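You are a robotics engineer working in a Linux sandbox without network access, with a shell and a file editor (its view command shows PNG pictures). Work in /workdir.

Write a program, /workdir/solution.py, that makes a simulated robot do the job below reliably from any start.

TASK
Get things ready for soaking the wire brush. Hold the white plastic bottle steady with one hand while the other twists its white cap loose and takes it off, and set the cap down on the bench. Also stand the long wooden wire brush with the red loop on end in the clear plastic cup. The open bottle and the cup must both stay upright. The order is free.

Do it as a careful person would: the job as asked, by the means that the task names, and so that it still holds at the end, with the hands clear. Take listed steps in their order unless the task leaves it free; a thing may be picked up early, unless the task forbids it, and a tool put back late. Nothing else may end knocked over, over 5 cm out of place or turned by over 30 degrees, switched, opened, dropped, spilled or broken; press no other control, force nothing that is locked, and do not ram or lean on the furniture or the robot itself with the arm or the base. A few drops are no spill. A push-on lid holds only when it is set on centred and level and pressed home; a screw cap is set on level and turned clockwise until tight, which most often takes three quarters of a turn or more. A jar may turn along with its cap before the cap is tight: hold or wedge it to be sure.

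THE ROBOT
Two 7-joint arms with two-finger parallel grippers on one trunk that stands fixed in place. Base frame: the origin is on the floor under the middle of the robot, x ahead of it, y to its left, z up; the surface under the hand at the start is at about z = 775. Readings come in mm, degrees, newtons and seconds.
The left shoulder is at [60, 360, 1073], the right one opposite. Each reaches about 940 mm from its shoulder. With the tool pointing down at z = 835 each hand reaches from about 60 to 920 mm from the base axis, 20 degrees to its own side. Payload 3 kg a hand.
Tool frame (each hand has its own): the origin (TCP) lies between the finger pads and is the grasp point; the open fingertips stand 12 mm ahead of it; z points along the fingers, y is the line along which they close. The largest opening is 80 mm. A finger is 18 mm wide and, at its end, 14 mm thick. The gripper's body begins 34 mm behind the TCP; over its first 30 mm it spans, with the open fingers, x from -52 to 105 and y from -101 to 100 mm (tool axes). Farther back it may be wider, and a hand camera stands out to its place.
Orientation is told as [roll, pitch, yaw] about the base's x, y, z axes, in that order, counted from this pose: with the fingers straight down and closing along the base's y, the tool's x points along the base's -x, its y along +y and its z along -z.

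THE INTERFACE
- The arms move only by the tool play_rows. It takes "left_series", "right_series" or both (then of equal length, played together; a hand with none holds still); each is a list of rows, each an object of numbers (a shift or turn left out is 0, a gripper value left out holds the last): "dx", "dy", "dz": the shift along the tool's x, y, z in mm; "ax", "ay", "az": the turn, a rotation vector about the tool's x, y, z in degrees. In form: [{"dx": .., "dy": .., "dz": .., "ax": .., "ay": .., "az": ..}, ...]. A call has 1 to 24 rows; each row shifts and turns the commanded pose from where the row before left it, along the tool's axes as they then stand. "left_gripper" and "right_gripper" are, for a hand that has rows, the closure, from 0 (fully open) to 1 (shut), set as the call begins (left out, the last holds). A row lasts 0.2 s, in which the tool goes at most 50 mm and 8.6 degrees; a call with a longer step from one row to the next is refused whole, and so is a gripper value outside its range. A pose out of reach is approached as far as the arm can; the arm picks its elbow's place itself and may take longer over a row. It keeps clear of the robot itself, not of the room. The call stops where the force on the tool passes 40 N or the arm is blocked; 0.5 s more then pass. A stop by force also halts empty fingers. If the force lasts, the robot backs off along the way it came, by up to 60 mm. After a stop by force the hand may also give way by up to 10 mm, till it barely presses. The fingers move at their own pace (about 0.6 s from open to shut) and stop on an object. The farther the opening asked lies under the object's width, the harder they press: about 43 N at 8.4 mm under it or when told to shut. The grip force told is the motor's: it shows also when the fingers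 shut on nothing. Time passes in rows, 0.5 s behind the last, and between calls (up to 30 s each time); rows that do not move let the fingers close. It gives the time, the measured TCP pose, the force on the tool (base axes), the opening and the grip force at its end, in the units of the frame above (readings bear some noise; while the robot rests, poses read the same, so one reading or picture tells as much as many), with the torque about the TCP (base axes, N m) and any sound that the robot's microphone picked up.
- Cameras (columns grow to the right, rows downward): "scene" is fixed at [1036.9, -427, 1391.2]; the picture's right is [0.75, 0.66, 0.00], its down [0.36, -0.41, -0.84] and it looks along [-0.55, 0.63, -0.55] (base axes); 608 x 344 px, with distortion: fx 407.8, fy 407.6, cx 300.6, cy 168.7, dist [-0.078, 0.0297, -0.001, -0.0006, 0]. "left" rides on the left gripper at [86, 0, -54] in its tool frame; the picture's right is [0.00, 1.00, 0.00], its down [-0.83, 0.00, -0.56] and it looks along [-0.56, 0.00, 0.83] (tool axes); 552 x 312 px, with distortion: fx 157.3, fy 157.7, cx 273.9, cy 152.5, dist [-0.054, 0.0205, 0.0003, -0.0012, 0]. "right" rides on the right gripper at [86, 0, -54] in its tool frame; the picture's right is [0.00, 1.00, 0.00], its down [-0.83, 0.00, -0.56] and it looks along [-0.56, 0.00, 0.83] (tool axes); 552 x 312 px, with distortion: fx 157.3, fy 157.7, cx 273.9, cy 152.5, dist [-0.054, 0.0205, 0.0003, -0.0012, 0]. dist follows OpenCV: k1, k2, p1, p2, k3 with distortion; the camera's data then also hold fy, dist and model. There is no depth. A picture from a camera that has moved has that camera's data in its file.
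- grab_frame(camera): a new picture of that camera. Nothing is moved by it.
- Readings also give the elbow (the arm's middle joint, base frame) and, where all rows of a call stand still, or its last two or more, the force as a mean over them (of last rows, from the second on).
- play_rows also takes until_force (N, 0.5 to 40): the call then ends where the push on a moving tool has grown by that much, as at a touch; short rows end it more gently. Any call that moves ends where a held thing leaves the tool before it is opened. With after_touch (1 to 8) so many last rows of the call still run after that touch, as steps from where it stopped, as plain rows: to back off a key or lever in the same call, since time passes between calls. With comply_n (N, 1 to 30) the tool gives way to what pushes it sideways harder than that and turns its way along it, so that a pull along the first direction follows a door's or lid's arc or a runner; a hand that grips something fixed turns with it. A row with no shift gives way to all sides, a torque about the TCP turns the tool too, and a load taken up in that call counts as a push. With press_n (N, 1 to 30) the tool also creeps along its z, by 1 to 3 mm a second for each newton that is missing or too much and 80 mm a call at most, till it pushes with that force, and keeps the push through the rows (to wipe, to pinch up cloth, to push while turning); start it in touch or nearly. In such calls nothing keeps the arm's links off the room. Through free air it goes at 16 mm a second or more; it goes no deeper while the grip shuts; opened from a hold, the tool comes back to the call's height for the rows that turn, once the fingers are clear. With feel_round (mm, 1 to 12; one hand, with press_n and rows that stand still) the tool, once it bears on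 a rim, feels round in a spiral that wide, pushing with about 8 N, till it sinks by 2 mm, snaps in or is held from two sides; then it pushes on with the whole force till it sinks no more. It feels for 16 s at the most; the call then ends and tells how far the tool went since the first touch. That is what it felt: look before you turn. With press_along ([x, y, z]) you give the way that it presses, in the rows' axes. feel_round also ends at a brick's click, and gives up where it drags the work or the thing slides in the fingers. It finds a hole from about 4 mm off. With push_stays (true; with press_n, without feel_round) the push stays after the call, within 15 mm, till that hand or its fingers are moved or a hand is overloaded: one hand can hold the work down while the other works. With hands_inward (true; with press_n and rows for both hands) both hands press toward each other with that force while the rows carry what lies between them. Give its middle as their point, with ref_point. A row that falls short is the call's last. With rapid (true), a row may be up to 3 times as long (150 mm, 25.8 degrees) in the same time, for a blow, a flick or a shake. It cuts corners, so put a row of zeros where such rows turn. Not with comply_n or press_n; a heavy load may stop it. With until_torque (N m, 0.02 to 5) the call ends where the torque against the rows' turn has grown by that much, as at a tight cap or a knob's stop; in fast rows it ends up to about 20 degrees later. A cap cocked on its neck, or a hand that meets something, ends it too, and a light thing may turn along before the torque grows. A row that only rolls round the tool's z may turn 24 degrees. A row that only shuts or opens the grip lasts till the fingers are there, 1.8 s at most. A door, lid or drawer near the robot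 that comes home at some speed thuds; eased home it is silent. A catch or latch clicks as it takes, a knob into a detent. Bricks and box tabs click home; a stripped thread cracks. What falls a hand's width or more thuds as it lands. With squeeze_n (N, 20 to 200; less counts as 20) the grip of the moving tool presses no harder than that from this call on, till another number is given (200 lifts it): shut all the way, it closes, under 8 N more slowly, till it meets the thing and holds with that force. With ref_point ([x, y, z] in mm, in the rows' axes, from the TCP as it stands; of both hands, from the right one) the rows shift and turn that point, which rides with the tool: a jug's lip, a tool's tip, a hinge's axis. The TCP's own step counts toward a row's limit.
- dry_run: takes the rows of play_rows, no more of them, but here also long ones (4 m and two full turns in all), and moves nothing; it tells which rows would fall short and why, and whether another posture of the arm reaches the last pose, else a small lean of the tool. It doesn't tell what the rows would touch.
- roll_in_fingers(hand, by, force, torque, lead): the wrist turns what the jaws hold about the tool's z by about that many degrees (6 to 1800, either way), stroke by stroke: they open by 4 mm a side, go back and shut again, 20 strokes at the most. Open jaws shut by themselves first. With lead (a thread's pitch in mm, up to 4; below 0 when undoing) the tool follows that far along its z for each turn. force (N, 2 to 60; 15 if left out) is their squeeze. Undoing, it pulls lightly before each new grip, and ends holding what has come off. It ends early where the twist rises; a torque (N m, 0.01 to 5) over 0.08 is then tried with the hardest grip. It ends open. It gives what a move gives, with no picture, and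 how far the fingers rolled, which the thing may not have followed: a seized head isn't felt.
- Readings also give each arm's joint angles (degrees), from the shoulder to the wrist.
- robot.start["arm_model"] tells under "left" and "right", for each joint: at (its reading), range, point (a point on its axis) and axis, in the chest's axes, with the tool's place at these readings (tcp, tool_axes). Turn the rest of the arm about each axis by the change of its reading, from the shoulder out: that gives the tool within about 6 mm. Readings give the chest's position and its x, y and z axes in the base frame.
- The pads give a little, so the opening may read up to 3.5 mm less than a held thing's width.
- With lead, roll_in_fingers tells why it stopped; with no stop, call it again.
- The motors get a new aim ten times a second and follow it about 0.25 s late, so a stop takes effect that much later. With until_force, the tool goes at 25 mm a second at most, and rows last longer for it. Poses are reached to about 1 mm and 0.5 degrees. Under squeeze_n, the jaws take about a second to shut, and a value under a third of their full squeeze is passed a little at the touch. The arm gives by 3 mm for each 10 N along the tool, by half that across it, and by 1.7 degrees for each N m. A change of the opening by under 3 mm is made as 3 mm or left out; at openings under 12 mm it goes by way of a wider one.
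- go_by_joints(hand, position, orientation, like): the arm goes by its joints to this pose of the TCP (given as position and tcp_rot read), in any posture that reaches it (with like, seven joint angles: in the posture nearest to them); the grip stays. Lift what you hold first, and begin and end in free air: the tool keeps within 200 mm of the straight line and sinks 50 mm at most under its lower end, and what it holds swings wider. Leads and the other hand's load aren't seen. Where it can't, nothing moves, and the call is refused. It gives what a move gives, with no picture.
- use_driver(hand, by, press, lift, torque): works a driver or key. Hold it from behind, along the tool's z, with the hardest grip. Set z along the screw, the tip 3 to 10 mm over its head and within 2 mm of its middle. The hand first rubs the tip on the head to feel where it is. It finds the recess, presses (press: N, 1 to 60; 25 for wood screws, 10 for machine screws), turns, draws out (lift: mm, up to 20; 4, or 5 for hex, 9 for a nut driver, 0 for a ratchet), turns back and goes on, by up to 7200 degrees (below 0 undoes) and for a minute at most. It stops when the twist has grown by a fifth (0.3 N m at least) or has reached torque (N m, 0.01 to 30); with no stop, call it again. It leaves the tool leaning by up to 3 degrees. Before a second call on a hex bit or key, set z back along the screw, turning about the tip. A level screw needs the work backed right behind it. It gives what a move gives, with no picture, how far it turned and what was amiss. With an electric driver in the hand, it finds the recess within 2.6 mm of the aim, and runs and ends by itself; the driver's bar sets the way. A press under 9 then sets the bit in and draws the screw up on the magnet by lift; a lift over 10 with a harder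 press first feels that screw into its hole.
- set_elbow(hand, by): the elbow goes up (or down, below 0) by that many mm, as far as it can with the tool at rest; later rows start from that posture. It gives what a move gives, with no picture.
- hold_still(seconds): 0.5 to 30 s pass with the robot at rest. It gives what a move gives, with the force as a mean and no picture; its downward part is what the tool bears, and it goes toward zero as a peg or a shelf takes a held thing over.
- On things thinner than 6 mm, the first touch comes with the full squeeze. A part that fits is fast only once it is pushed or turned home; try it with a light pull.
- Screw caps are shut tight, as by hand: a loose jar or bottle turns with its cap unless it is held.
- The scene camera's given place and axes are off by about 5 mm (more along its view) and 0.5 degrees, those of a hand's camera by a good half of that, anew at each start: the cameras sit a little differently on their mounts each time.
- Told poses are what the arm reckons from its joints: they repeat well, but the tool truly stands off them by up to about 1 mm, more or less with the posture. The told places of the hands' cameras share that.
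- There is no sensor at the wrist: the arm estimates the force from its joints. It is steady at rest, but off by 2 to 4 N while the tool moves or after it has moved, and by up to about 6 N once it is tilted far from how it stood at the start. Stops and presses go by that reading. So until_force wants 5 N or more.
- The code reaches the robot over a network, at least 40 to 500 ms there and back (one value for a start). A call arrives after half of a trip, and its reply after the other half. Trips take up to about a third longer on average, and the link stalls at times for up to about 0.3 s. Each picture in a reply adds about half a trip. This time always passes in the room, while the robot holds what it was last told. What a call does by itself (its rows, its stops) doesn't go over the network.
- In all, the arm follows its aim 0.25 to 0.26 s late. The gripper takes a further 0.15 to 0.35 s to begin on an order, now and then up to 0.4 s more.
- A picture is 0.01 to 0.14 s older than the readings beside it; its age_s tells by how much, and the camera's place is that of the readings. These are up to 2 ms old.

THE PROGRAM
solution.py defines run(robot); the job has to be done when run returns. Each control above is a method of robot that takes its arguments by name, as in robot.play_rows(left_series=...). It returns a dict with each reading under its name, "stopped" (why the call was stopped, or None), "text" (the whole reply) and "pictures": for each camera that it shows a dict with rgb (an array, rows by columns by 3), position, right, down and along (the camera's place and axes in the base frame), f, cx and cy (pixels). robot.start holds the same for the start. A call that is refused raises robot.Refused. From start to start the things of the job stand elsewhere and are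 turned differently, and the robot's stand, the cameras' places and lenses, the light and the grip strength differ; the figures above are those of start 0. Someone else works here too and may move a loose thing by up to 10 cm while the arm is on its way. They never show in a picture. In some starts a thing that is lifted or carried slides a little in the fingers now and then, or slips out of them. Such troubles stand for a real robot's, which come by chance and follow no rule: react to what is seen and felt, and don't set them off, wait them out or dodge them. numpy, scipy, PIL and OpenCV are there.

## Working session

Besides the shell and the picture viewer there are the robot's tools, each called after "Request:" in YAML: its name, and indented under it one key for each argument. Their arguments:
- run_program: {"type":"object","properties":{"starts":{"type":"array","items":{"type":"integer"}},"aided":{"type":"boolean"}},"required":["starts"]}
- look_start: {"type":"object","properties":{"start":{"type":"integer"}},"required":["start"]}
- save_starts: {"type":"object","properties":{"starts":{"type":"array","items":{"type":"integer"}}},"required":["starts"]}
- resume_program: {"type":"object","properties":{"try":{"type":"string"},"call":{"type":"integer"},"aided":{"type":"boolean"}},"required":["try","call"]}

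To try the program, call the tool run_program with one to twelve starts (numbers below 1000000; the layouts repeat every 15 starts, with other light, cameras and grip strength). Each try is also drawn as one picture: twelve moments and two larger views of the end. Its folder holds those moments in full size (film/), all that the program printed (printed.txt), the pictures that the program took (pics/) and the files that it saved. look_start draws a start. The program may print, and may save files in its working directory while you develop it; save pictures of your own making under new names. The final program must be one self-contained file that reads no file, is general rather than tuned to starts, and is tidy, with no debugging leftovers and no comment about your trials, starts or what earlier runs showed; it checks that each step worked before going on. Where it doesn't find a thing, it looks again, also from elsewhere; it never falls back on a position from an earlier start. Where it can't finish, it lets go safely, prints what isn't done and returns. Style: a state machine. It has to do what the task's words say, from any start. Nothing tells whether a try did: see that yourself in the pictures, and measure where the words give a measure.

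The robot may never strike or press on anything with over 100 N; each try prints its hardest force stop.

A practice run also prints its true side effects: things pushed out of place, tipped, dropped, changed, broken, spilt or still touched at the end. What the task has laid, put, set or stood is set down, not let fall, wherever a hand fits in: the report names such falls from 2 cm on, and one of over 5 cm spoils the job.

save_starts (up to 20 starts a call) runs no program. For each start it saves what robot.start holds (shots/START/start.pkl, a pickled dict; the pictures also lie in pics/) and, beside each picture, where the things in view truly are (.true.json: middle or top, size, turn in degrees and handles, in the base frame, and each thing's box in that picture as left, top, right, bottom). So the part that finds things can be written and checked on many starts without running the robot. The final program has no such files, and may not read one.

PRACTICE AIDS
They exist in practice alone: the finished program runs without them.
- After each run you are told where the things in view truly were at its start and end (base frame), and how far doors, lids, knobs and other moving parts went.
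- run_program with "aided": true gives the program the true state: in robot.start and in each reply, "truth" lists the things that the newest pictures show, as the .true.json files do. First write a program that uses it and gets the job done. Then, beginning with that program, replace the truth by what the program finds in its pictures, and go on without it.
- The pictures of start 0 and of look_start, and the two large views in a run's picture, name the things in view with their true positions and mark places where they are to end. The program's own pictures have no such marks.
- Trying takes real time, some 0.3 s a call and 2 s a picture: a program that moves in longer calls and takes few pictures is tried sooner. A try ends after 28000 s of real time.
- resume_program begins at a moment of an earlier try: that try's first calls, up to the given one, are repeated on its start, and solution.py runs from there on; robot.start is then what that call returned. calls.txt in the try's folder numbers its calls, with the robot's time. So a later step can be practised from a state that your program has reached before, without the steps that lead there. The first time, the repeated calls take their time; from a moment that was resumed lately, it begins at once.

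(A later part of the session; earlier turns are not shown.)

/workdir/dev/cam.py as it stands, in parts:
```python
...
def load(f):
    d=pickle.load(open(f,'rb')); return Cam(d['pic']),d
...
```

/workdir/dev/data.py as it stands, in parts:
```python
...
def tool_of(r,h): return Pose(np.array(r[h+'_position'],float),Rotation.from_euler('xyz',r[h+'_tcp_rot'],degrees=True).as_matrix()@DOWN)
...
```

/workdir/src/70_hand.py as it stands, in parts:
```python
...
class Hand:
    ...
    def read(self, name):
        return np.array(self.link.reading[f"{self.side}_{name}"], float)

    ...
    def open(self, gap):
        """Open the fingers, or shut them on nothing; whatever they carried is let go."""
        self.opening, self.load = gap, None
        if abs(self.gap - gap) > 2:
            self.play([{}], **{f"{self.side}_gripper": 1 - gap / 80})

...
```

```bash
cd /workdir; cat src/50_room.py src/60_arm.py src/70_hand.py
```

```text
# ---------------------------------------------------------------- what stands in the way

class Block(namedtuple("Block", "pose half rounding top")):
    """An upright solid on the bench: a rectangle of these half sides with rounded corners."""

    def corners(self):
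        way = heading(np.arange(7.5, 360, 15))
        rim = place(self.pose, np.sign(way) * (np.r_[self.half, 0] - self.rounding) + self.rounding * way)
        return np.vstack([rim * [1, 1, 0] + z * UP for z in (BENCH, self.top)])

    def gap(self, points):
        """How far these points are from it in the plan."""
        out = np.abs((points - self.pose.p) @ self.pose.R)[..., :2] - self.half + self.rounding
        return np.maximum(np.linalg.norm(np.maximum(out, 0), axis=-1) - self.rounding, 0)


def cylinder(foot, radius, top):
    return Block(Pose(at_height(foot, 0), np.eye(3)), np.array([radius, radius]), radius, top)


class Room:
    """A map of what stands on the bench, apart from the things of the job."""

    CELL = 5.0
    CORNER = np.array([150.0, -650.0, BENCH])
    SHAPE = (200, 260, 50)
    SPOOL_TOP, CANISTER_TOP, LID_TOP = 841.0, 827.0, 917.0
    # blocks round the middle of the dryer's lid: x from, x to, half width, top
    DRYER = ((-115, 119, 108, 917), (-119, 138, 119, 835), (110, 160, 119, 821), (140, 174, 119, 802),
             (110, 160, 44, 890))

    def __init__(self, views):
        self.views = views
        index = np.stack(np.meshgrid(*map(np.arange, self.SHAPE[:2]), [0], indexing="ij"), -1)[:, :, 0]
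        self.cells = self.CORNER + self.CELL * index
        wood = ndimage.binary_opening(mean_cue(views, "wood", self.cells) > 0.5, np.ones((8, 8)))
        self.bench = convex_mask(self.SHAPE[:2], np.argwhere(wood)[:, ::-1])
        self.blocks = self._dryer() + self._spools()
        self.height = self._heights(self.blocks)
        self.open_bench = (self.bench & (self.height == BENCH)).astype(np.float32)
        self.field = self.free = None

    def finish(self, things):
        """Add the small clutter; things are the blocks that the job's own things take up."""
        self.blocks += self._canisters(things)
        clutter = self._carve(self.blocks + things)
        self.height = np.maximum(self._heights(self.blocks), clutter)
        levels = BENCH + self.CELL * np.arange(self.SHAPE[2], dtype=np.float32)
        solid = clutter[..., None] > levels + 0.5
        self.field = ndimage.distance_transform_edt(~solid).astype(np.float32) * self.CELL - self.CELL / 2
        for block in self.blocks:
            gap = block.gap(self.cells).astype(np.float32)[..., None]
            self.field = np.minimum(self.field, np.hypot(gap, np.maximum(levels - block.top, 0)))
        for view in self.views:
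            view.bare = np.maximum(view.wood, ndimage.binary_dilation(view.covered_by(things), iterations=2))
        bare = ndimage.binary_closing(mean_cue(self.views, "bare", self.cells) > 0.4, np.ones((3, 3)))
        self.free = ndimage.distance_transform_edt(bare & self.bench & (self.height == BENCH)) * self.CELL

    def free_feet(self, centre=BENCH_MIDDLE, span=BENCH_SPAN, beside=None):
        """Places round a centre, on the bench and outside the dryer and the spools, where a thing may stand."""
        feet = square_grid(at_height(centre, BENCH), span, 8)
        feet = feet[self._look_up(self.open_bench, feet) > 0.5]
        return feet if beside is None else feet[np.linalg.norm(feet - beside, axis=1) > 52]

    def top(self, points):
        return self._look_up(self.height, points)

    def bare_round(self, points):
        """How far the bench is bare round these points."""
        return self._look_up(self.free, points)

    def clearance(self, points):
        return self._look_up(self.field, points)

    def _look_up(self, table, points):
        index = np.moveaxis((points - self.CORNER) / self.CELL, -1, 0)[:table.ndim]
        return ndimage.map_coordinates(table, index, order=1, mode="nearest")

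    def _heights(self, blocks):
        height = np.full(self.SHAPE[:2], BENCH)
        for block in blocks:
            height = np.maximum(height, (block.gap(self.cells) == 0) * block.top)
        return height

    def _level(self, z):
        return self.cells + (z - BENCH) * UP

    def _in_all(self, cue, z, wanted=True):
        """Cells of a level where no view speaks against the cue, or against its absence."""
        values, seen = np.array([view.read(cue, self._level(z)) for view in self.views]).transpose(1, 0, 2, 3)
        return (((values > 0.5) == wanted) | (seen == 0)).all(0) & (seen.sum(0) > 0)

    def _dryer_at(self, x, y, yaw, margin=0):
        R = turn("z", yaw)
        return [Block(Pose(R[:, 0] * (low + high) / 2 + [x, y, 0], R), np.array([(high - low) / 2, half]) + margin,
                      14, top + margin) for low, high, half, top in self.DRYER]

    def _dryer(self):
        """The dryer is found by its big dark lid, and then fitted by its outline against the wood."""
        lid = (self._in_all("wood", self.LID_TOP, wanted=False) & self.bench).astype(np.float32)
        offsets = np.moveaxis(np.mgrid[-42:43, -42:43], 0, -1) * self.CELL
        fits = []
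        for yaw in np.arange(-44, 45, 2):
            reach = np.abs(offsets @ turn("z", yaw)[:2, :2]).max(-1)
            inside, outside = reach < 116, (reach > 116) & (reach < 140)
            scores = cv2.filter2D(lid, -1, inside / inside.sum() - 0.5 * outside / outside.sum())
            fits.append((scores.max(), yaw, scores.argmax()))
        score, yaw, cell = max(fits)
        if score < 0.5:
            return []
        warm = [ramp(view.warmth, 0.2, 0.8) for view in self.views]
        edges = [(blur(cue, 4) - cue) * cv2.erode(view.open, np.ones((11, 11))) for view, cue in zip(self.views, warm)]

        def fit(where):
            blocks = self._dryer_at(*where)
            return sum(edge[view.covered_by(blocks)].sum() for view, edge in zip(self.views, edges))

        best = np.r_[self.cells.reshape(-1, 3)[cell, :2], yaw]
        for step, way in itertools.product((4, 2, 1), np.diag([1, 1, 0.4])):
            best = max((best + k * step * way for k in range(-3, 4)), key=fit)
        return self._dryer_at(*best, margin=6)

    def _discs(self, inner, outer, radius, apart):
        """Places of the discs of this radius where one cue lies inside another."""
        reach = np.hypot(*np.mgrid[-12:13, -12:13]) * self.CELL
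        disc, rim = reach < radius - 4, (reach > radius + 6) & (reach < radius + 18)
        inside, outside = (cv2.filter2D(cue, -1, k / k.sum()) for cue, k in ((inner, disc), (outer, rim)))
        scores = np.where(self.bench & (inside > 0.6) & (outside > 0.6), inside + outside, -np.inf)
        points = self.cells.reshape(-1, 3)
        return points[peaks(points, scores.ravel(), 16, apart)]

    def _spools(self):
        hub, card = (mean_cue(self.views, cue, self._level(self.SPOOL_TOP)) for cue in ("dark", "wood"))
        return [cylinder(foot, 101, self.SPOOL_TOP) for foot in self._discs(hub, card, 27, 175)]

    def _canisters(self, things):
        white = self._in_all("white", self.CANISTER_TOP).astype(np.float32)
        fits = [refine_round(self.views, CANISTER_LID, foot) for foot in self._discs(white, 1 - white, 22, 42)
                if all(block.gap(foot) > 12 for block in self.blocks + things)]
        return [cylinder(foot, 23, self.CANISTER_TOP) for foot, score in fits if score > CANISTER_LID.enough]

    def _carve(self, blocks):
        """Heights of whatever hides the wood from every camera and is none of these blocks."""
        unknown = [view.open * ~ndimage.binary_dilation(view.covered_by(blocks), iterations=3) for view in self.views]
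        height = np.full(self.SHAPE[:2], BENCH)
        standing = ndimage.binary_erosion(self.bench, iterations=3)
        for z in np.arange(BENCH + 4, 855, 8):
            witnesses = sum(sample(mask, view.project(self._level(z))) for view, mask in zip(self.views, unknown))
            standing &= self._in_all("wood", z, wanted=False) & (witnesses > 1.5)
            height[standing] = z + 4
        return ndimage.grey_dilation(ndimage.grey_opening(height, 2), 3)


class Scene:
    """The room and where the things of the job are; a thing that is nowhere on the bench is None."""

    def __init__(self, room, bottle=None, cup=None, brush=None, cap=None, brush_in_cup=False):
        self.room, self.bottle, self.cup, self.brush, self.cap = room, bottle, cup, brush, cap
        self.brush_in_cup = brush_in_cup

    def changed(self, **places):
        return Scene(**{**vars(self), **places})

    def differs_from(self, other):
        """Whether a thing that both scenes hold is clearly elsewhere."""
        mine, theirs = ([scene.bottle, scene.cup, scene.brush and scene.brush.p] for scene in (self, other))
        return any(a is not None and b is not None and distance(a, b) > 15 for a, b in zip(mine, theirs))

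    def _posts(self):
        """Upright cylinders: name, foot, radius, bottom, top."""
        posts = [("bottle", self.bottle, *size) for size in ((38, BENCH, 885), (28, 885, 905), (18, 905, 937))]
        posts += [("cup", self.cup, *size) for size in ((34, BENCH, 820), (40, 820, 886))]
        posts += [("cup", self.cup, 75, 886, 990)] * self.brush_in_cup + [("cap", self.cap, 18, BENCH, 792)]
        return [post for post in posts if post[1] is not None]

    def blocks(self):
        brush = [] if self.brush is None else [Block(shifted(self.brush, -5 * self.brush.R[:, 1]),
                                                     np.array([105, 17]), 8, BENCH + 21)]
        return brush + [cylinder(foot, radius, top) for _, foot, radius, _, top in self._posts()]

    def clearance(self, points, skip=()):
        """How far these points are from everything but the bench top and the things named in skip."""
        gaps = [self.room.clearance(points), np.hypot(points[..., 0], points[..., 1]) - TRUNK_RADIUS]
        for name, foot, radius, bottom, top in self._posts():
            if name not in skip:
                out = np.linalg.norm((points - foot)[..., :2], axis=-1) - radius
                gaps.append(np.hypot(np.maximum(out, 0), points[..., 2] - np.clip(points[..., 2], bottom, top)))
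        if self.brush is not None and "brush" not in skip:
            local = (points - self.brush.p) @ self.brush.R
            gaps.append(np.linalg.norm(np.maximum(np.abs(local - [0, 0, 10]) - [104, 20, 11], 0), axis=-1))
        return np.minimum.reduce(gaps)

# ---------------------------------------------------------------- the arms' shape and reach

HAND_CAMERA = np.array([86.0, 0.0, -54.0])


def as_spheres(points):
    return np.c_[points, np.zeros(len(points))]


def hand_body():
    """Spheres (x, y, z, radius) that cover the hand without its fingers, in its tool frame."""
    boxes = [((-21, -101, -40), (21, 101, -34)), ((-31, -101, -100), (31, 101, -55)),
             ((-52, -17, -80), (-31, 17, -42)), ((76, -13, -80), (106, 13, -48))]
    lumps = [(0, 0, -135, 50), (0, 0, -175, 48), (0, -62, -128, 28), (0, 80, -115, 22), (55, 0, -82, 12)]
    return np.vstack([as_spheres(box_points(low, high, 22)) for low, high in boxes] + [lumps])


def hand_fingers(gap):
    finger = np.vstack([box_points((-9, gap / 2, -6), (9, gap / 2 + 14, 12), 20),
                        box_points((-10, gap / 2 + 8, -34), (10, gap / 2 + 26, -15), 20)])
    return as_spheres(np.vstack([finger, finger * [1, -1, 1]]))


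class Arm:
    """Kinematics of one arm, for many postures at once."""

    WRIST_BACK, WRIST_OFFSET, FULL_STRETCH = 207.0, 88.0, 712.0
    RADII = np.array([70, 70, 65, 62, 58, 50, 50, 55, 52, 48])

    def __init__(self, start, side):
        model = start["arm_model"][side]
        chest = Pose(np.array(start["chest position"], float), np.array(start["chest axes"], float).T)
        self.side = side
        self.zero = np.array(model["at"])
        self.low, self.high = np.array(model["range"]).T
        self.points = place(chest, model["point"])
        self.axes = np.array(model["axis"]) @ chest.R.T
        self.axes /= np.linalg.norm(self.axes, axis=1, keepdims=True)
        self.tool = compose(chest, Pose(model["tcp"], Rotation.from_matrix(model["tool_axes"]).as_matrix().T))
        self.seeds = np.array([(swing, 20, twist, 110, roll, 60, spin) for swing, twist in ((20, 0), (80, -50))
                               for roll in (-110, 0, 110) for spin in (-150, -45, 60)], float)

    def forward(self, q):
        """Tool poses, and a point on each joint's axis and that axis."""
        R, shift = np.tile(np.eye(3), (len(q), 1, 1)), np.zeros((len(q), 3))
        points, axes = np.empty((2, len(q), 7, 3))
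        for j in range(7):
            points[:, j], axes[:, j] = R @ self.points[j] + shift, R @ self.axes[j]
            R = R @ turn(self.axes[j], q[:, j] - self.zero[j])
            shift = points[:, j] - R @ self.points[j]
        return Pose(R @ self.tool.p + shift, R @ self.tool.R), points, axes

    def solve(self, goal, q, steps):
        """Postures near q that reach the goals, kept off the joints' ends, and whether they do."""
        for left in range(steps, -1, -1):
            tool, points, axes = self.forward(q)
            miss = np.hstack([(goal.p - tool.p) / 300,
                              Rotation.from_matrix(goal.R @ tool.R.transpose(0, 2, 1)).as_rotvec()])
            if left == 0:
                return q, np.linalg.norm(miss, axis=1) < 0.008
            Jt = np.concatenate([np.cross(axes, tool.p[:, None] - points) / 300, axes], 2)
            J = Jt.transpose(0, 2, 1)
            ease = (np.maximum(self.low + 35 - q, 0) - np.maximum(q - self.high + 35, 0)) * 0.005 * (left > 3)
            change = ease + (Jt @ np.linalg.solve(J @ Jt + 1e-3 * np.eye(6),
                                                  miss[..., None] - J @ ease[..., None]))[..., 0]
            change *= np.minimum(1, 0.35 / (np.abs(change).max(1, keepdims=True) + 1e-9))
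            q = np.clip(q + np.degrees(change), self.low, self.high)

    def leeway(self, q):
        return np.minimum(q - self.low, self.high - q).min(-1)

    def links(self, q):
        """Middles of the spheres (RADII) that cover the arm from the elbow to the wrist."""
        tool, points, axes = self.forward(q)
        elbow, wrist, across, back = points[:, 3], points[:, 4], axes[:, 5], -tool.R[:, :, 2]
        fore = [elbow + t * (wrist - elbow) + out * across
                for t, out in ((0, 0), (0.2, 0), (0.4, 0), (0.6, 35), (0.8, 70), (1, 80), (1, 0))]
        return np.stack([points[:, 2], *fore, tool.p + self.WRIST_BACK * back,
                         tool.p + (self.WRIST_BACK + 35) * back], 1)

    def spheres(self, q, gap):
        """Spheres (x, y, z, radius) that cover the arm and its hand in one posture."""
        q, shape = np.atleast_2d(q), np.vstack([hand_body(), hand_fingers(gap)])
        tool = self.forward(q)[0]
        hand = np.c_[shape[:, :3] @ tool.R[0].T + tool.p[0], shape[:, 3]]
        return np.vstack([np.c_[self.links(q)[0], self.RADII], hand])

    def slack(self, pose):
        """How much of the arm's length is to spare at a tool pose."""
        x, y, z = ((self.points[0] - pose.p) @ pose.R).T
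        return self.FULL_STRETCH - np.hypot(np.hypot(x, y) - self.WRIST_OFFSET, z + self.WRIST_BACK)

    def gate(self, pose, height):
        """The pose at a height over this one, drawn in toward the shoulder until it is well in reach."""
        gate = Pose(at_height(pose.p, max(height, pose.p[2])), pose.R)
        inward = at_height(self.points[0] - pose.p, 0)
        for _ in range(30):
            if self.slack(gate) > 45:
                break
            gate = shifted(gate, 15 * inward / np.linalg.norm(inward))
        return gate

# ---------------------------------------------------------------- moving a hand

WIDTHS = {"bottle": (66, 78), "bottle's top": (22, 38), "cap": (26, 38), "brush": (7, 36)}


class Setback(Exception):
    """A step did not come out as meant."""


class Link:
    """The robot's controls and its newest readings."""

    def __init__(self, robot):
        self.robot, self.reading = robot, robot.start

    def call(self, control, **arguments):
        try:
            reply = getattr(self.robot, control)(**arguments)
        except self.robot.Refused as refusal:
            raise Setback(f"{control} was refused: {refusal}") from None
        if "left_position" in reply:
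            self.reading = reply
        return reply


def rows_between(start, goal, step, spin):
    """Equal rows from one tool pose to another, of at most step mm and spin degrees."""
    swing = Rotation.from_matrix(start.R.T @ goal.R).as_rotvec(degrees=True)
    count = int(np.ceil(max(np.linalg.norm(goal.p - start.p) / step, np.linalg.norm(swing) / spin, 1)))
    shifts = [between(start, goal, i / count).R.T @ (goal.p - start.p) for i in range(count)]
    return [dict(zip(("dx", "dy", "dz", "ax", "ay", "az"), (np.r_[shift, swing] / count).tolist()))
            for shift in shifts]


class Hand:
    """One arm with its gripper and camera. It remembers the way by which it came in from above.

    load names the thing that it carries, and grip is the pose of a carried brush in the tool frame.
    """

    REST_POSTURE = (0, 0, 0, 125, 0, 60, 0)
    GUARD = 12.0

    def __init__(self, link, side):
        self.link, self.side = link, side
        self.arm = Arm(link.robot.start, side)
        self.rest = Pose(np.array([400.0, SIDE[side] * 480.0, HIGH_WITH_BRUSH]), DOWN)
        self.mount_error = np.zeros(3)
        self.opening = self.gap
        self.way_out = []
        self.load = self.grip = None

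    def read(self, name):
        return np.array(self.link.reading[f"{self.side}_{name}"], float)

    @property
    def pose(self):
        return Pose(self.read("position"), Rotation.from_euler("xyz", self.read("tcp_rot"), True).as_matrix() @ DOWN)

    @property
    def gap(self):
        return float(self.read("finger_gap"))

    @property
    def posture(self):
        return self.read("joint angles")

    @property
    def spheres(self):
        return self.arm.spheres(self.posture, self.gap)

    @property
    def parked(self):
        return self.is_at(self.rest, 8)

    def lowest_at(self, pose):
        """The height of the lowest point of the hand, or of a brush in it, at a pose."""
        points = [hand_body()[:, :3], hand_fingers(self.gap)[:, :3]]
        if self.load == "brush":
            points.append(place(self.grip, BRUSH_SHAPE))
        return place(pose, np.vstack(points))[:, 2].min()

    def look(self):
        picture = self.link.call("grab_frame", camera=self.side)["pictures"][self.side]
        return View(picture, self.pose, self.gap, self.mount_error)

    def calibrate(self):
        error, contrast = find_mount_error([self.look()])
        if contrast > 0.1:
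            self.mount_error = error

    def play(self, rows, **options):
        """Play rows, and tell why they were stopped, if they were."""
        for first in range(0, len(rows), 24):
            series = {f"{self.side}_series": rows[first:first + 24]}
            stopped = self.link.call("play_rows", **series, **options)["stopped"]
            if stopped:
                return stopped
        return None

    def is_at(self, goal, within=4.0):
        return np.linalg.norm(self.pose.p - goal.p) < within and angle_between(self.pose.R, goal.R) < within / 2

    def move(self, goal, step=25.0, gently=False):
        """Go straight to a pose; gently, the hand is slow and stops at a touch."""
        options = {"until_force": self.GUARD} if gently else {}
        for _ in range(2):
            stopped = self.play(rows_between(self.pose, goal, step, step / 3.5) + [{}], **options)
            if stopped:
                raise Setback(f"the {self.side} hand was {stopped}")
            if self.is_at(goal, 1.5):
                return
        if not self.is_at(goal):
            raise Setback(f"the {self.side} hand fell short")

    def advance(self, goal, **options):
        """Move on into the room, to come back the same way."""
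        self.way_out.append(self.pose)
        self.move(goal, **options)

    def feel_to(self, goal, force=6.0):
        """Creep to a pose or to a touch before it, and tell by how much the hand stopped short."""
        self.play(rows_between(self.pose, goal, 1.5, 2.0), until_force=force)
        return float(np.linalg.norm(self.pose.p - goal.p))

    def swing_to(self, goal, posture):
        angles = Rotation.from_matrix(goal.R @ DOWN).as_euler("xyz", degrees=True)
        reply = self.link.call("go_by_joints", hand=self.side, position=goal.p.tolist(),
                               orientation=angles.tolist(), like=np.array(posture, float).tolist())
        if reply["stopped"] or not self.is_at(goal, 8):
            raise Setback(f"the {self.side} hand did not come round ({reply['stopped']})")

    def enter(self, route):
        """Swing to the gate of a route, and have the robot confirm that the rest of it is in reach."""
        if self.load is None:
            self.open(route.opening)
        self.swing_to(route.poses[0], route.postures[0])
        poses = [self.pose, *route.poses[1:]]
        rows = [row for a, b in zip(poses, poses[1:]) for row in rows_between(a, b, 1000, 90)]
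        verdict = self.link.call("dry_run", **{f"{self.side}_series": rows})["text"]
        if "every row is in reach" not in verdict:
            raise Setback(f"the {self.side} hand would not reach: {verdict}")

    def leave(self, keep=0):
        """Go back along the way in, until only so many of its poses are left."""
        while len(self.way_out) > keep:
            self.move(self.way_out.pop(), step=10.0 if self.pose.p[2] < 1000 else 25.0)

    def park(self):
        self.leave()
        if not self.parked:
            self.swing_to(self.rest, self.REST_POSTURE)

    def open(self, gap):
        """Open the fingers, or shut them on nothing; whatever they carried is let go."""
        self.opening, self.load = gap, None
        if abs(self.gap - gap) > 2:
            self.play([{}], **{f"{self.side}_gripper": 1 - gap / 80})

    def shut_on(self, name):
        self.play([{}], squeeze_n=60, **{f"{self.side}_gripper": 1.0})
        self.play([{}])
        self.expect_grip(name)

    def grips(self, name):
        narrowest, widest = WIDTHS[name]
        return narrowest < self.gap < widest

    def expect_grip(self, name):
        if not self.grips(name):
            raise Setback(f"the {self.side} fingers are {self.gap:.0f} mm apart, so they don't hold the {name}")
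```

```bash
cd /workdir; cat dev/hook.py dev/lg.py dev/layouts.py dev/offline.py dev/build.sh; cat tmp/plan_all.py; ls runs; ls runs/011_start1 runs/011_start1/pics | head -40
```

```text
# ---- dev only
import pickle, time
np.set_printoptions(suppress=True, precision=1, linewidth=200)
TRUTH = {}
_call = Link.call
_n = [0]
_state = ['']
LOG = open('log.txt', 'w')
def log(*a): print(*a, file=LOG, flush=True)
def _hooked(self, control, **a):
    for t in self.robot.start.get('truth') or []: TRUTH.setdefault(t['name'], t)
    r = _call(self, control, **a)
    for t in r.get('truth') or []: TRUTH[t['name']] = t
    if control == 'grab_frame':
        _n[0] += 1
        pickle.dump(dict(pic=r['pictures'][a['camera']], truth=dict(TRUTH), cam=a['camera'], state=_state[0],
                         read={k: v for k, v in self.reading.items() if k not in ('pictures', 'truth')}),
                    open(f"shot_{_n[0]:03d}_{a['camera']}.pkl", 'wb'))
        log('   shot', _n[0], a['camera'])
    elif 'left_position' in r:
        h = a.get('hand') or ('left' if 'left_series' in a else 'right')
        log(f"   {r['clock']:.0f}s {control} {h} {np.array(r[h+'_position'])} F={np.array(r[h+'_contact_force'])} gap={r[h+'_finger_gap']} {'G' if 'until_force' in a else ''} {(r['stopped'] or '')[:60]}")
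    return r
Link.call = _hooked
def _wrap_state(name):
    f = getattr(Job, name)
    def g(self):
        _state[0] = name; t = time.process_time()
        log('==', name)
        try: return f(self)
        except Setback as e: log('!!', e); raise
        finally:
            log('   cpu', round(time.process_time() - t, 1))
            if name == 'survey' and self.scene:
                s = self.scene
                log('scene', s.bottle, s.cup, s.cap, s.brush and (s.brush.p, round(direction(s.brush))), s.brush_in_cup)
                log('truth', *[TRUTH[k]['centre'] for k in ('isopropyl bottle', 'rinse cup', 'isopropyl bottle cap', 'brass brush') if k in TRUTH])
            if name not in ('survey', 'choose', 'clear_hands', 'prepare', 'finish'): print(name, end=' ')
    setattr(Job, name, g)
for _s in State: _wrap_state(_s.name.lower())
def _wrap_fn(name, show):
    f = globals()[name]
    def g(*a, **k):
        r = f(*a, **k); log('   ', name, show(a, r)); return r
    globals()[name] = g
_fr = find_round
def find_round(views, thing, feet):
    r = _fr(views, thing._replace(enough=-9), feet)
    if r is None: return None
    sc = outline_score(views, thing, r[None], 0, 14)[0]
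    log('    round', thing.name, r[:2], f'{sc:.2f}', [round(float(outline_score([v], thing, square_grid(r, 5, 1), 0, 14).max()), 2) for v in views] if len(views) < 3 else '')
    return r if sc > thing.enough else None
_wrap_fn('fit_brush', lambda a, r: f"{r[0].p} score {r[1]:.2f} centre {place(r[0],[0,0,11])} truth {TRUTH.get('brass brush',{}).get('centre')} turn {Rotation.from_matrix(a[1].R.T@r[0].R).as_rotvec(degrees=True)} tipshift {place(r[0],BRUSH_TIP)-place(a[1],BRUSH_TIP)}")
_enter = Hand.enter
def _e(self, route):
    log('   route', self.side, f'merit {route.merit:.0f}', [p.p for p in route.poses], 'yaw', round(yaw_of(route.poses[-1])), 'q', route.postures[-1]); _enter(self, route)
Hand.enter = _e
_shut = Hand.shut_on
def _s(self, name):
    log('   q', self.posture); _shut(self, name)
Hand.shut_on = _s
def direction(b): return np.degrees(np.arctan2(b.R[1,0],b.R[0,0]))
import sys,re
# lg.py run [states...]: the log without the survey's moves
want=sys.argv[2:]; st=''
for l in open(sys.argv[1]+'/log.txt'):
    l=l.rstrip()
    if l.startswith('=='): st=l[3:]
    if want and st not in want and not l.startswith(('!!','scene','truth')): continue
    if st in('survey','prepare','clear_hands','choose') and not want and (re.match(r'\s+(\d+s|shot|cpu)',l)): continue
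    l=re.sub(r'array\(|\)|play_rows | +(?=[\],])','',l); l=re.sub(r'\[ +','[',l); l=re.sub(r' +',' ',l)
    print(l[:230])
LAY={0:((530,115),(698,-48),(803,104,0),(0,0)),1:((376,-45),(538,32),(845,7,-79),(-150,0)),2:((557,-117),(618,29),(847,-133,-88),(-50,-100)),
3:((638,74),(705,-78),(883,-49,-102),(0,-50)),4:((652,-35),(635,102),(896,56,-86),(-50,0)),5:((410,-97),(427,80),(808,-57,-107),(-100,-50)),
6:((541,-86),(713,69),(531,91,79),(0,-50)),7:((525,48),(606,-88),(779,-55,-107),(-100,-50)),8:((520,-97),(652,-16),(823,-90,76),(0,-100)),
9:((409,81),(536,73),(819,-82,-87),(-100,-50)),10:((603,-7),(837,-40),(753,4,0),(-50,-100)),11:((581,-125),(715,-54),(595,54,92),(0,-100)),
12:((523,19),(642,40),(846,-54,80),(-50,-50)),13:((595,76),(707,-27),(803,54,0),(0,-50)),14:((411,81),(470,-91),(845,-1,-71),(-100,-50))}
def ideal_scene(k,grow=5):
    b,c,br,off=LAY[k]; o=np.array([*off,0.])
    r=Room.__new__(Room)
    index = np.stack(np.meshgrid(*map(np.arange, r.SHAPE[:2]), [0], indexing="ij"), -1)[:, :, 0]
    r.cells=r.CORNER+r.CELL*index; x,y,_=np.moveaxis(r.cells-o,-1,0)
    r.bench=(x>450)&(x<1040); r.views=[]
    r.blocks=r._dryer_at(660+o[0],-240+o[1],0,6)
    r.blocks+=[cylinder(np.array([x,y,0])+o,101,841) for x,y in((572,314),(773,326),(975,320),(580,516),(780,525))]
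    r.blocks+=[cylinder(np.array([x,y,0])+o,23,827) for x,y in((890,-100),(940,-100))]
    r.blocks+=[Block(Pose(o+[490,-140,0],np.eye(3)),np.array([35,35]),3,855),Block(Pose(o+[920,165,0],np.eye(3)),np.array([60,50]),3,800)]
    r._canisters=lambda t:[]; r._carve=lambda s:r._heights([])+np.pad([[5]],((0,199),(0,259))); g=globals(); mc=g['mean_cue']; g['mean_cue']=lambda *a:np.ones(r.SHAPE[:2]); r.finish([]); g['mean_cue']=mc
    return Scene(r,at_height(b,775),at_height(c,775),Pose(at_height(br,775),turn('z',br[2]+90)))
START=pickle.load(open('/workdir/shots/0/start.pkl','rb'))
ARMS=[Arm(START,s) for s in HANDS]
def desc(r): return f"{r.arm.side} p={r.poses[-1].p.round()} yaw={yaw_of(r.poses[-1]):.0f} tilt={np.degrees(np.arccos(min(1,-r.poses[-1].R[2,2]))):.0f} m={r.merit:.0f} q={r.postures[-1].round()}"
exec(open('/workdir/dev/data.py').read()); exec(open('/workdir/dev/layouts.py').read())
class FakeRobot: start=START
def job_for(views,**state):
    j=Job(FakeRobot); vars(j).update(state); j.scene=j.read_bench(views); j.bottle_home=j.scene.bottle; return j
def draw_scene(sc,scale=3):
    r=sc.room; h=r.height; im=np.zeros(h.shape+(3,),np.uint8); im[r.bench]=(60,40,20); im[r.free>0]=(120,90,50)
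    m=h>BENCH; im[m]=cv2.applyColorMap(np.clip((h-BENCH)*1.7,0,255).astype(np.uint8),cv2.COLORMAP_JET)[...,::-1][m]
    im=cv2.resize(im,None,fx=scale,fy=scale,interpolation=cv2.INTER_NEAREST)
    px=lambda p:tuple(int(v) for v in ((np.array(p)[:2]-r.CORNER[:2])/5*scale+scale/2)[::-1])
    for f,rad,c in ((sc.bottle,38,(255,255,255)),(sc.cup,39,(0,255,255)),(sc.cap,17,(255,0,255))):
        if f is not None: cv2.circle(im,px(f),int(rad/5*scale),c,1)
    if sc.brush is not None:
        cv2.line(im,px(place(sc.brush,[-104,0,0])),px(place(sc.brush,[104,0,0])),(255,255,0),2); cv2.circle(im,px(place(sc.brush,[-80,0,0])),4,(255,0,0),-1)
    return im[::-1,::-1][10*scale:175*scale,35*scale:-25*scale]
def show_plan(p): return ' | '.join(desc(r) for r in ([p] if isinstance(p,Route) else p)) if p else None
def surveys(run):
    vs,err=run_views(run); out=[]; prev=None
    for v in vs:
        st=v.d.get('state')
        if st=='survey':
            if prev!='survey': out.append([])
            out[-1].append(v)
        prev=st
    return out
#!/bin/bash
# build.sh [extra files...]
cd /workdir; cat src/*.py "$@" > solution.py; python -m py_compile solution.py && wc -l solution.py; rm -rf __pycache__
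exec(open('/workdir/dev/data.py').read()); exec(open('/workdir/dev/layouts.py').read())
def first(g):
    return next(iter(g),None)
def brush_plan(sc,out):
    for step in range(3):
      t=time.time()
      for least in (14,9,5):
        r=first(take_routes(sc,ARMS,least))
        if r:
            g=compose(inverse(r.poses[-1]),sc.brush); arm=r.arm
            out.append(f"  take({least}) [{time.time()-t:.1f}s] s={held_at(g):.0f} {desc(r)}")
            for n in range(3):
                s=first(stand_routes(sc,arm,g))
                if s: out.append(f"  stand {desc(s._replace(poses=s.poses[:-1]))}"); return True
                tk=next(a for a in ARMS if a is not arm); o,k=first(pass_plans(sc,arm,tk,g))
                g=compose(inverse(k.poses[-1]),compose(o.poses[-1],g)); arm=tk; out.append(f"  pass {desc(o)} | {desc(k)}")
        r=first(push_routes(sc,ARMS,least))
        if r:
            r,op,b=r
            out.append(f"  push({least}) op={op} [{time.time()-t:.1f}s] {(b.p-sc.brush.p).round()} {angle_between(b.R,sc.brush.R):.0f}deg {desc(r)}"); sc=sc.changed(brush=b); break
      else:
        out.append(f"  NONE [{time.time()-t:.1f}s]"); return False
if __name__=='__main__':
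  for k in map(int,sys.argv[1:]):
    sc=ideal_scene(k); out=[f"== {k} {LAY[k]}"]; brush_plan(sc,out)
    print('\n'.join(out),flush=True)
002_start0
003_start0
004_start8
005_start14
006_start0
006_start1
006_start2
006_start4
006_start5
006_start6
007_start0
007_start11
007_start4
007_start9
008_start11
008_start9
009_start0
010_start0
010_start5
011_start1
011_start2
011_start4
011_start9
runs/011_start1:
calls.txt
film
film.png
log.txt
pics
printed.txt
shot_001_left.pkl
shot_002_right.pkl
shot_003_left.pkl
shot_004_left.pkl
shot_005_left.pkl
shot_006_right.pkl
shot_007_right.pkl
shot_008_right.pkl
shot_009_left.pkl
shot_010_right.pkl
shot_011_left.pkl
shot_012_right.pkl
shot_013_left.pkl
shot_014_right.pkl
shot_015_left.pkl
shot_016_right.pkl
shot_017_left.pkl
shot_018_right.pkl
shot_019_left.pkl
shot_020_right.pkl
shot_021_left.pkl
shot_022_right.pkl
shot_023_left.pkl
shot_024_right.pkl
shot_025_left.pkl
shot_026_right.pkl
shot_027_right.pkl
shot_028_right.pkl
shot_029_right.pkl
shot_030_right.pkl
shot_031_right.pkl
shot_032_right.pkl
shot_033_left.pkl
```

View /workdir/runs/011_start1/film.png

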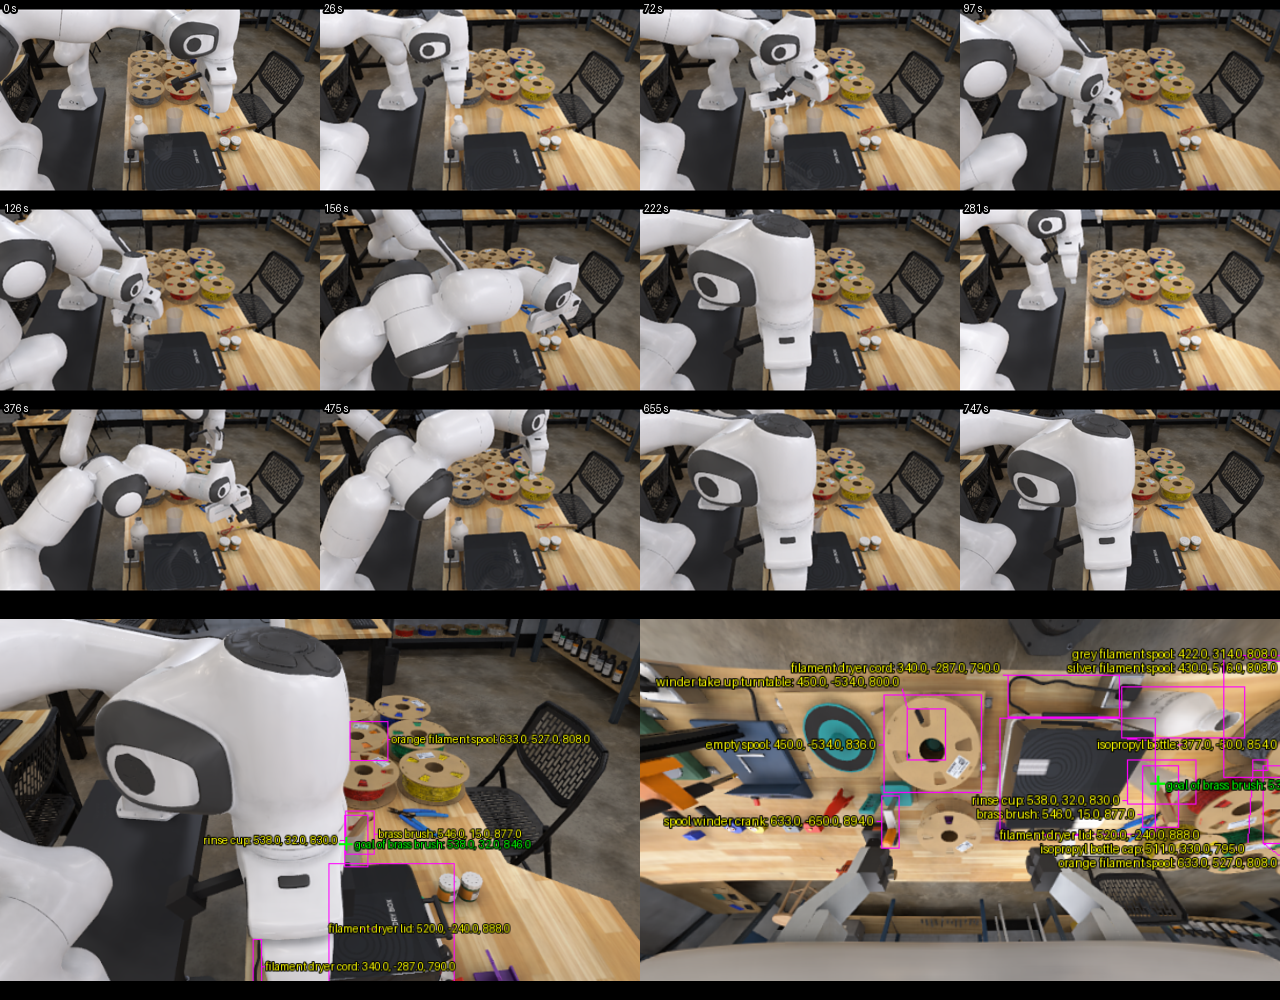

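```bash
cd /workdir; python dev/lg.py runs/011_start1 unscrew set_cap_down | head -90; sed -n 85,115p runs/011_start1/calls.txt | cut -c1-200; cat dev/data.py
```

```text
scene [376. -45.8 775.] [537.2 32. 775.] None ([844.9, 9.1, 775.], 11 False
truth [376.0, -45.0, 854.0] [538.0, 32.0, 830.0] [376.0, -45.0, 928.0] [845.0, 7.0, 786.0]
== unscrew
 route right merit 26 [[376., -45.8, 1100.], [376., -45.8, 979.], [376., -45.8, 934.], [376., -45.8, 934.]] yaw 135 q [124.3 -24.2 -81.4 144.9 -35.2 44.7 -64.7]
 87s right [456.1 -126.4 1089.9] F=[-0.2 0.4 -0.7] gap=48.0
 91s go_by_joints right [376.2 -45.7 1099.9] F=[-1.1 -0.5 0.2] gap=48.0
 94s right [376.4 -47.5 979.2] F=[-1.6 -0.3 -0.5] gap=48.0
 97s right [376.6 -47.2 933.9] F=[-0.3 -0.7 -0.1] gap=48.0 G
 q [113.9 -12.7 -70.8 146.2 -18.4 39.8 -7.]
 99s right [375.9 -47. 934.2] F=[-3. 0.3 0.8] gap=32.5
 100s right [375.9 -47. 934.2] F=[-3. 0.5 0.6] gap=32.5
 103s right [376.9 -46.7 935.1] F=[1.1 2.4 -0.7] gap=32.4
 105s right [377.1 -47.9 936.4] F=[1.1 0.5 -2.4] gap=32.4 G stopped in row 5 (right hand: the force on the tool changed
 106s right [377.2 -46.3 935.6] F=[1.2 -2.9 1.4] gap=32.4
 107s right [375.9 -46.2 935.8] F=[-0.7 0. -0.9] gap=48.4
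 110s right [377. -47.2 934.] F=[-0.8 -0.5 -0.3] gap=48.4
 q [114.2 -13.1 -71.1 146.3 -20. 39.5 -6.1]
 112s right [376.9 -47. 934.1] F=[-3.8 0.3 -0.7] gap=32.9
 113s right [376.9 -47. 934.1] F=[-3.8 0.2 -0.6] gap=32.9
 116s right [377.1 -46.8 935.1] F=[-5.1 -0.9 -0.2] gap=32.9
 118s right [376.9 -47.7 937.4] F=[-0.9 0.1 0.1] gap=32.9 G stopped in row 5 (right hand: the force on the tool changed
 119s right [377.4 -46.6 936.2] F=[-2.3 -2.4 2.8] gap=32.9
 121s right [377.4 -46.7 935.3] F=[-0.6 -0.3 -0.8] gap=47.9
 124s right [377.2 -47.4 935.5] F=[0.6 -0.1 -0.1] gap=47.9
 q [112.6 -12.8 -69.5 146.3 -19.3 39.6 -6.5]
 126s right [377.2 -47.3 935.5] F=[0.5 -0.1 -0.2] gap=33.0
 127s right [377.2 -47.3 935.5] F=[0.4 -0.1 -0.1] gap=33.0
 130s right [376.8 -47. 936.4] F=[-2.5 1.3 0.4] gap=33.0
 132s right [376.7 -47.5 938.8] F=[-1.5 -2. -1.5] gap=33.0 G stopped in row 5 (right hand: the force on the tool changed
 133s right [376.7 -47.1 938.] F=[-2.6 -0.8 2.7] gap=33.0
 134s right [377. -47.1 937.1] F=[-0.2 1.3 -0.2] gap=48.0
 137s right [377.1 -46.6 936.1] F=[0.5 -0.6 0.5] gap=48.0
 q [111.5 -12.1 -68.3 146.3 -17.7 39.4 -7.4]
 139s right [377.5 -46.7 936.1] F=[-0.2 0.2 -0.2] gap=32.8
 140s right [377.5 -46.7 936.1] F=[-0.3 0.1 -0.1] gap=32.8
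 143s right [376.6 -47.3 937.1] F=[-1.8 -1.8 0.7] gap=32.8
 146s right [377.3 -46.9 954.8] F=[0. -1. -1.8] gap=32.8 G
 148s right [376.9 -47.6 971.8] F=[-1.5 -0.6 -1.] gap=32.6
 cpu 0.1
== set_cap_down
 156s right [704.5 -179.6 970.] F=[-1.2 -0.7 -1.1] gap=32.6
 158s right [800. -218.6 969.8] F=[-0.4 -0.7 0.3] gap=32.6
 159s right [799.9 -219.6 971.7] F=[0.1 -0.4 -1.6] gap=32.6
 162s right [800.1 -219.7 943.1] F=[-1.2 0.4 0.1] gap=32.6 G
 shot 27 right
 round bottle [321.9 41.1] 0.19 [0.19]
 round cup [537. 7.8] 0.34 [0.34]
 164s right [799.9 -219.8 913.8] F=[-0.4 -0.3 0.6] gap=32.6 G
 shot 28 right
 round bottle [489.1 59.6] 0.11 [0.11]
 round cup [541.5 4.] 0.28 [0.28]
 167s right [800.5 -219.9 885.3] F=[-0.6 0. 0.2] gap=32.6 G
 shot 29 right
 round bottle [316.1 27.1] 0.04 [0.04]
 round cup [574.8 -25.8] 0.18 [0.18]
 170s right [799.3 -220. 856.5] F=[0.1 -0.1 -0.2] gap=32.6 G
 shot 30 right
 round bottle [424.1 -32.9] 0.02 [0.02]
 round cup [620. -90.2] 0.15 [0.15]
 173s right [800.2 -219.8 828.3] F=[-1.4 0.3 -0.4] gap=32.6 G
 shot 31 right
 round bottle [488.4 -53.9] 0.04 [0.04]
 round cup [599.2 -68.8] 0.14 [0.14]
 176s right [800. -219.4 799.] F=[-0.3 -0.1 -1.9] gap=32.6 G
 shot 32 right
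 round bottle [290.9 -181.4] 0.00 [0.0]
 round cup [403.2 -102.] 0.00 [0.0]
 179s right [800.1 -220.7 787.8] F=[-0.8 0.3 0.7] gap=32.6 G stopped in row 10 (right hand: the force on the tool change
 181s right [800.2 -220.7 787.8] F=[-1.1 0.3 1.1] gap=47.6
 cpu 0.6
scene [376.5 -50.8 775.] [537.5 32. 775.] None ([845., 8.8, 775.], 11 False
truth [377.0, -50.0, 854.0] [538.0, 32.0, 830.0] [511.0, 330.0, 795.0] [845.0, 7.0, 786.0]
scene [376.5 -50.8 775.] [537.8 31.8 775.] None ([845.4, 28.1, 775.], -5 False
truth [377.0, -50.0, 854.0] [538.0, 32.0, 830.0] [511.0, 330.0, 795.0] [845.0, 27.0, 786.0]
scene [376.5 -50.8 775.] [537.5 31.8 775.] None None True
truth [377.0, -50.0, 854.0] [538.0, 32.0, 830.0] [511.0, 330.0, 795.0] [546.0, 15.0, 877.0]
85 147.9 s play_rows
86 155.7 s play_rows
87 158.2 s play_rows
88 159.4 s play_rows
89 161.6 s play_rows
90 161.9 s grab_frame
91 164.4 s play_rows
92 164.7 s grab_frame
93 167.2 s play_rows
94 167.6 s grab_frame
95 170.0 s play_rows
96 170.3 s grab_frame
97 172.8 s play_rows
98 173.1 s grab_frame
99 175.6 s play_rows
100 175.9 s grab_frame
101 179.2 s play_rows
102 180.6 s play_rows
103 185.5 s play_rows
104 191.1 s play_rows
105 196.5 s play_rows
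106 202.2 s play_rows
107 203.4 s play_rows
108 207.1 s play_rows
109 211.7 s go_by_joints
110 213.2 s play_rows
111 215.0 s play_rows
112 217.7 s play_rows
113 222.4 s play_rows
114 226.7 s go_by_joints
115 230.3 s play_rows
import glob,pickle,json,sys,time,re
import numpy as np
for f in sorted(glob.glob('/workdir/src/[1-8]*.py')): exec(compile(open(f).read(),f,'exec'))
HANDS=('left','right')
np.set_printoptions(suppress=True,precision=1,linewidth=170)
def tool_of(r,h): return Pose(np.array(r[h+'_position'],float),Rotation.from_euler('xyz',r[h+'_tcp_rot'],degrees=True).as_matrix()@DOWN)
def mk(d,err=np.zeros(3)):
    h=d['cam']
    v=View(d['pic']) if h=='scene' else View(d['pic'],tool_of(d['read'],h),d['read'][h+'_finger_gap'],err)
    v.cam=h; v.truth=d['truth']; v.rgb=d['pic']['rgb']; v.d=d
    return v
def run_views(run,calib=True):
    ds=[pickle.load(open(f,'rb')) for f in sorted(glob.glob(run+'/shot_*.pkl'))]
    err={'scene':None}
    for h in HANDS:
        vs=[mk(d) for d in ds if d['cam']==h and d['read'][h+'_finger_gap']>70][:3]
        err[h]=find_mount_error(vs)[0] if vs and calib else np.zeros(3)
    return [mk(d,err[d['cam']]) for d in ds],err
def save(f,rgb): cv2.imwrite(f,np.ascontiguousarray(np.clip(rgb,0,255).astype(np.uint8)[...,::-1]))
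def brush_truth(t):
    t=t['brass brush']; return Pose(at_height(t['centre'],BENCH),turn('z',t['yaw']+90))
def direction(b): return np.degrees(np.arctan2(b.R[1,0],b.R[0,0]))
```

```bash
cd /workdir; cat > tmp/c1.py <<'E'
exec(open('/workdir/dev/data.py').read())
for run in ['runs/011_start1','runs/011_start2','runs/011_start4','runs/011_start9','runs/010_start0','runs/010_start5']:
    print(run)
    for f in sorted(glob.glob(run+'/shot_*.pkl')):
        d=pickle.load(open(f,'rb'))
        if d['state']=='set_cap_down':
            t=d['truth']['isopropyl bottle cap']; tool=tool_of(d['read'],d['cam'])
            print('  ',f[-18:],tool.p,(np.array(t['centre'])-tool.p)@tool.R,d['read'][d['cam']+'_finger_gap'],d['read'][d['cam']+'_grasp_force'],{k:v for k,v in t.items() if k not in('name','centre','box','boxes')})
E
python tmp/c1.py 2>&1 | cut -c1-220
```

```text
runs/011_start1
   shot_027_right.pkl [ 800.1 -219.7  943.1] [1.2 0.4 0.1] 32.6 30.6 {'size': [34.0, 34.0, 16.0], 'yaw': -175.0, 'tilt': 1, 'foot_top_z': [935.0, 952.0]}
   shot_028_right.pkl [ 799.9 -219.8  913.8] [ 1.2  0.2 -0.2] 32.6 29.8 {'size': [34.0, 34.0, 16.0], 'yaw': -175.0, 'tilt': 1, 'foot_top_z': [906.0, 923.0]}
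   shot_029_right.pkl [ 800.5 -219.9  885.3] [ 1.2 -0.2 -0.7] 32.6 29.2 {'size': [34.0, 34.0, 16.0], 'yaw': -175.0, 'tilt': 2, 'foot_top_z': [877.0, 895.0]}
   shot_030_right.pkl [ 799.3 -220.   856.5] [ 1.2 -0.4 -0.5] 32.6 29.9 {'size': [34.0, 34.0, 16.0], 'yaw': -174.0, 'tilt': 2, 'foot_top_z': [848.0, 866.0]}
   shot_031_right.pkl [ 800.2 -219.8  828.3] [ 1.1  0.5 -0.7] 32.6 29.4 {'size': [34.0, 34.0, 16.0], 'yaw': -175.0, 'tilt': 1, 'foot_top_z': [820.0, 837.0]}
   shot_032_right.pkl [ 800.  -219.4  799. ] [1.5 0.4 0. ] 32.6 30.0 {'size': [34.0, 34.0, 16.0], 'yaw': -175.0, 'tilt': 2, 'foot_top_z': [791.0, 808.0]}
runs/011_start2
   /shot_043_left.pkl [720.  -39.1 943.4] [-0.   0.1 -0.6] 32.6 31.4 {'size': [34.0, 34.0, 16.0], 'yaw': 117.0, 'tilt': 1, 'foot_top_z': [936.0, 952.0]}
   /shot_044_left.pkl [719.4 -39.6 914.2] [ 0.5 -0.3 -0.8] 32.6 31.3 {'size': [34.0, 34.0, 16.0], 'yaw': 117.0, 'tilt': 0, 'foot_top_z': [907.0, 923.0]}
   /shot_045_left.pkl [720.1 -39.2 885.6] [ 0.2 -0.8 -0.4] 32.6 31.2 {'size': [34.0, 34.0, 16.0], 'yaw': 117.0, 'tilt': 0, 'foot_top_z': [878.0, 894.0]}
   /shot_046_left.pkl [719.6 -39.8 856.8] [ 0.6 -0.1 -0.2] 32.6 31.3 {'size': [34.0, 34.0, 16.0], 'yaw': 117.0, 'tilt': 0, 'foot_top_z': [849.0, 866.0]}
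   /shot_047_left.pkl [720.9 -39.7 827.4] [-0.  -0.3 -0.6] 32.6 30.9 {'size': [34.0, 34.0, 16.0], 'yaw': 117.0, 'tilt': 0, 'foot_top_z': [820.0, 836.0]}
   /shot_048_left.pkl [719.7 -40.7 799.4] [ 0.7 -0.2 -0.6] 32.6 31.2 {'size': [34.0, 34.0, 16.0], 'yaw': 117.0, 'tilt': 0, 'foot_top_z': [792.0, 808.0]}
runs/011_start4
   shot_043_right.pkl [720.3  20.4 943.3] [ 1.7  0.1 -0.7] 32.5 39.2 {'size': [34.0, 34.0, 16.0], 'yaw': 39.0, 'tilt': 0, 'foot_top_z': [936.0, 953.0]}
   shot_044_right.pkl [719.4  20.5 914.4] [ 1.7  0.2 -1.6] 32.5 38.9 {'size': [34.0, 34.0, 16.0], 'yaw': 38.0, 'tilt': 0, 'foot_top_z': [908.0, 924.0]}
   shot_045_right.pkl [719.9  20.7 885.1] [ 1.2  0.5 -0.9] 32.5 39.3 {'size': [34.0, 34.0, 16.0], 'yaw': 39.0, 'tilt': 0, 'foot_top_z': [878.0, 894.0]}
   shot_046_right.pkl [720.   20.1 857. ] [ 1.  -0.1 -1. ] 32.5 38.7 {'size': [34.0, 34.0, 16.0], 'yaw': 39.0, 'tilt': 0, 'foot_top_z': [850.0, 866.0]}
   shot_047_right.pkl [720.1  20.5 828.2] [ 1.   0.3 -0.8] 32.5 38.7 {'size': [34.0, 34.0, 16.0], 'yaw': 39.0, 'tilt': 1, 'foot_top_z': [821.0, 837.0]}
   shot_048_right.pkl [720.   20.  798.6] [ 1.2  0.8 -1.4] 32.5 39.3 {'size': [34.0, 34.0, 16.0], 'yaw': 38.0, 'tilt': 0, 'foot_top_z': [792.0, 808.0]}
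runs/011_start9
   /shot_027_left.pkl [640.3  -0.7 945. ] [ 1.5  1.1 -1. ] 33.2 34.4 {'size': [34.0, 34.0, 16.0], 'yaw': -39.0, 'tilt': 1, 'foot_top_z': [938.0, 955.0]}
   /shot_028_left.pkl [640.2   0.5 914.7] [ 1.3  1.1 -1.3] 33.2 34.1 {'size': [34.0, 34.0, 16.0], 'yaw': -39.0, 'tilt': 1, 'foot_top_z': [908.0, 925.0]}
   /shot_029_left.pkl [640.7  -0.2 886.6] [ 1.1  0.6 -1.4] 33.2 33.8 {'size': [34.0, 34.0, 16.0], 'yaw': -39.0, 'tilt': 1, 'foot_top_z': [880.0, 896.0]}
   /shot_030_left.pkl [640.4  -0.6 857.7] [ 1.4  1.  -1.3] 33.2 33.8 {'size': [34.0, 34.0, 16.0], 'yaw': -39.0, 'tilt': 1, 'foot_top_z': [851.0, 868.0]}
   /shot_031_left.pkl [639.9   0.3 828.2] [ 1.4  1.5 -1.8] 33.2 34.0 {'size': [34.0, 34.0, 16.0], 'yaw': -39.0, 'tilt': 1, 'foot_top_z': [822.0, 838.0]}
   /shot_032_left.pkl [640.1   0.1 799.1] [ 1.6  1.4 -1.9] 33.2 33.5 {'size': [34.0, 34.0, 16.0], 'yaw': -39.0, 'tilt': 1, 'foot_top_z': [793.0, 809.0]}
runs/010_start0
   shot_012_right.pkl [688.6  95.4 971.8] [ 0.5 -0.2  0.8] 32.8 43.1 {'size': [34.0, 34.0, 16.0], 'yaw': -118.0, 'tilt': 1, 'foot_top_z': [963.0, 979.0]}
runs/010_start5
   shot_012_right.pkl [569.2 -57.  971.4] [ 2.1 -0.3 -1.6] 33.0 33.9 {'size': [34.0, 34.0, 16.0], 'yaw': 98.0, 'tilt': 1, 'foot_top_z': [964.0, 981.0]}
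```

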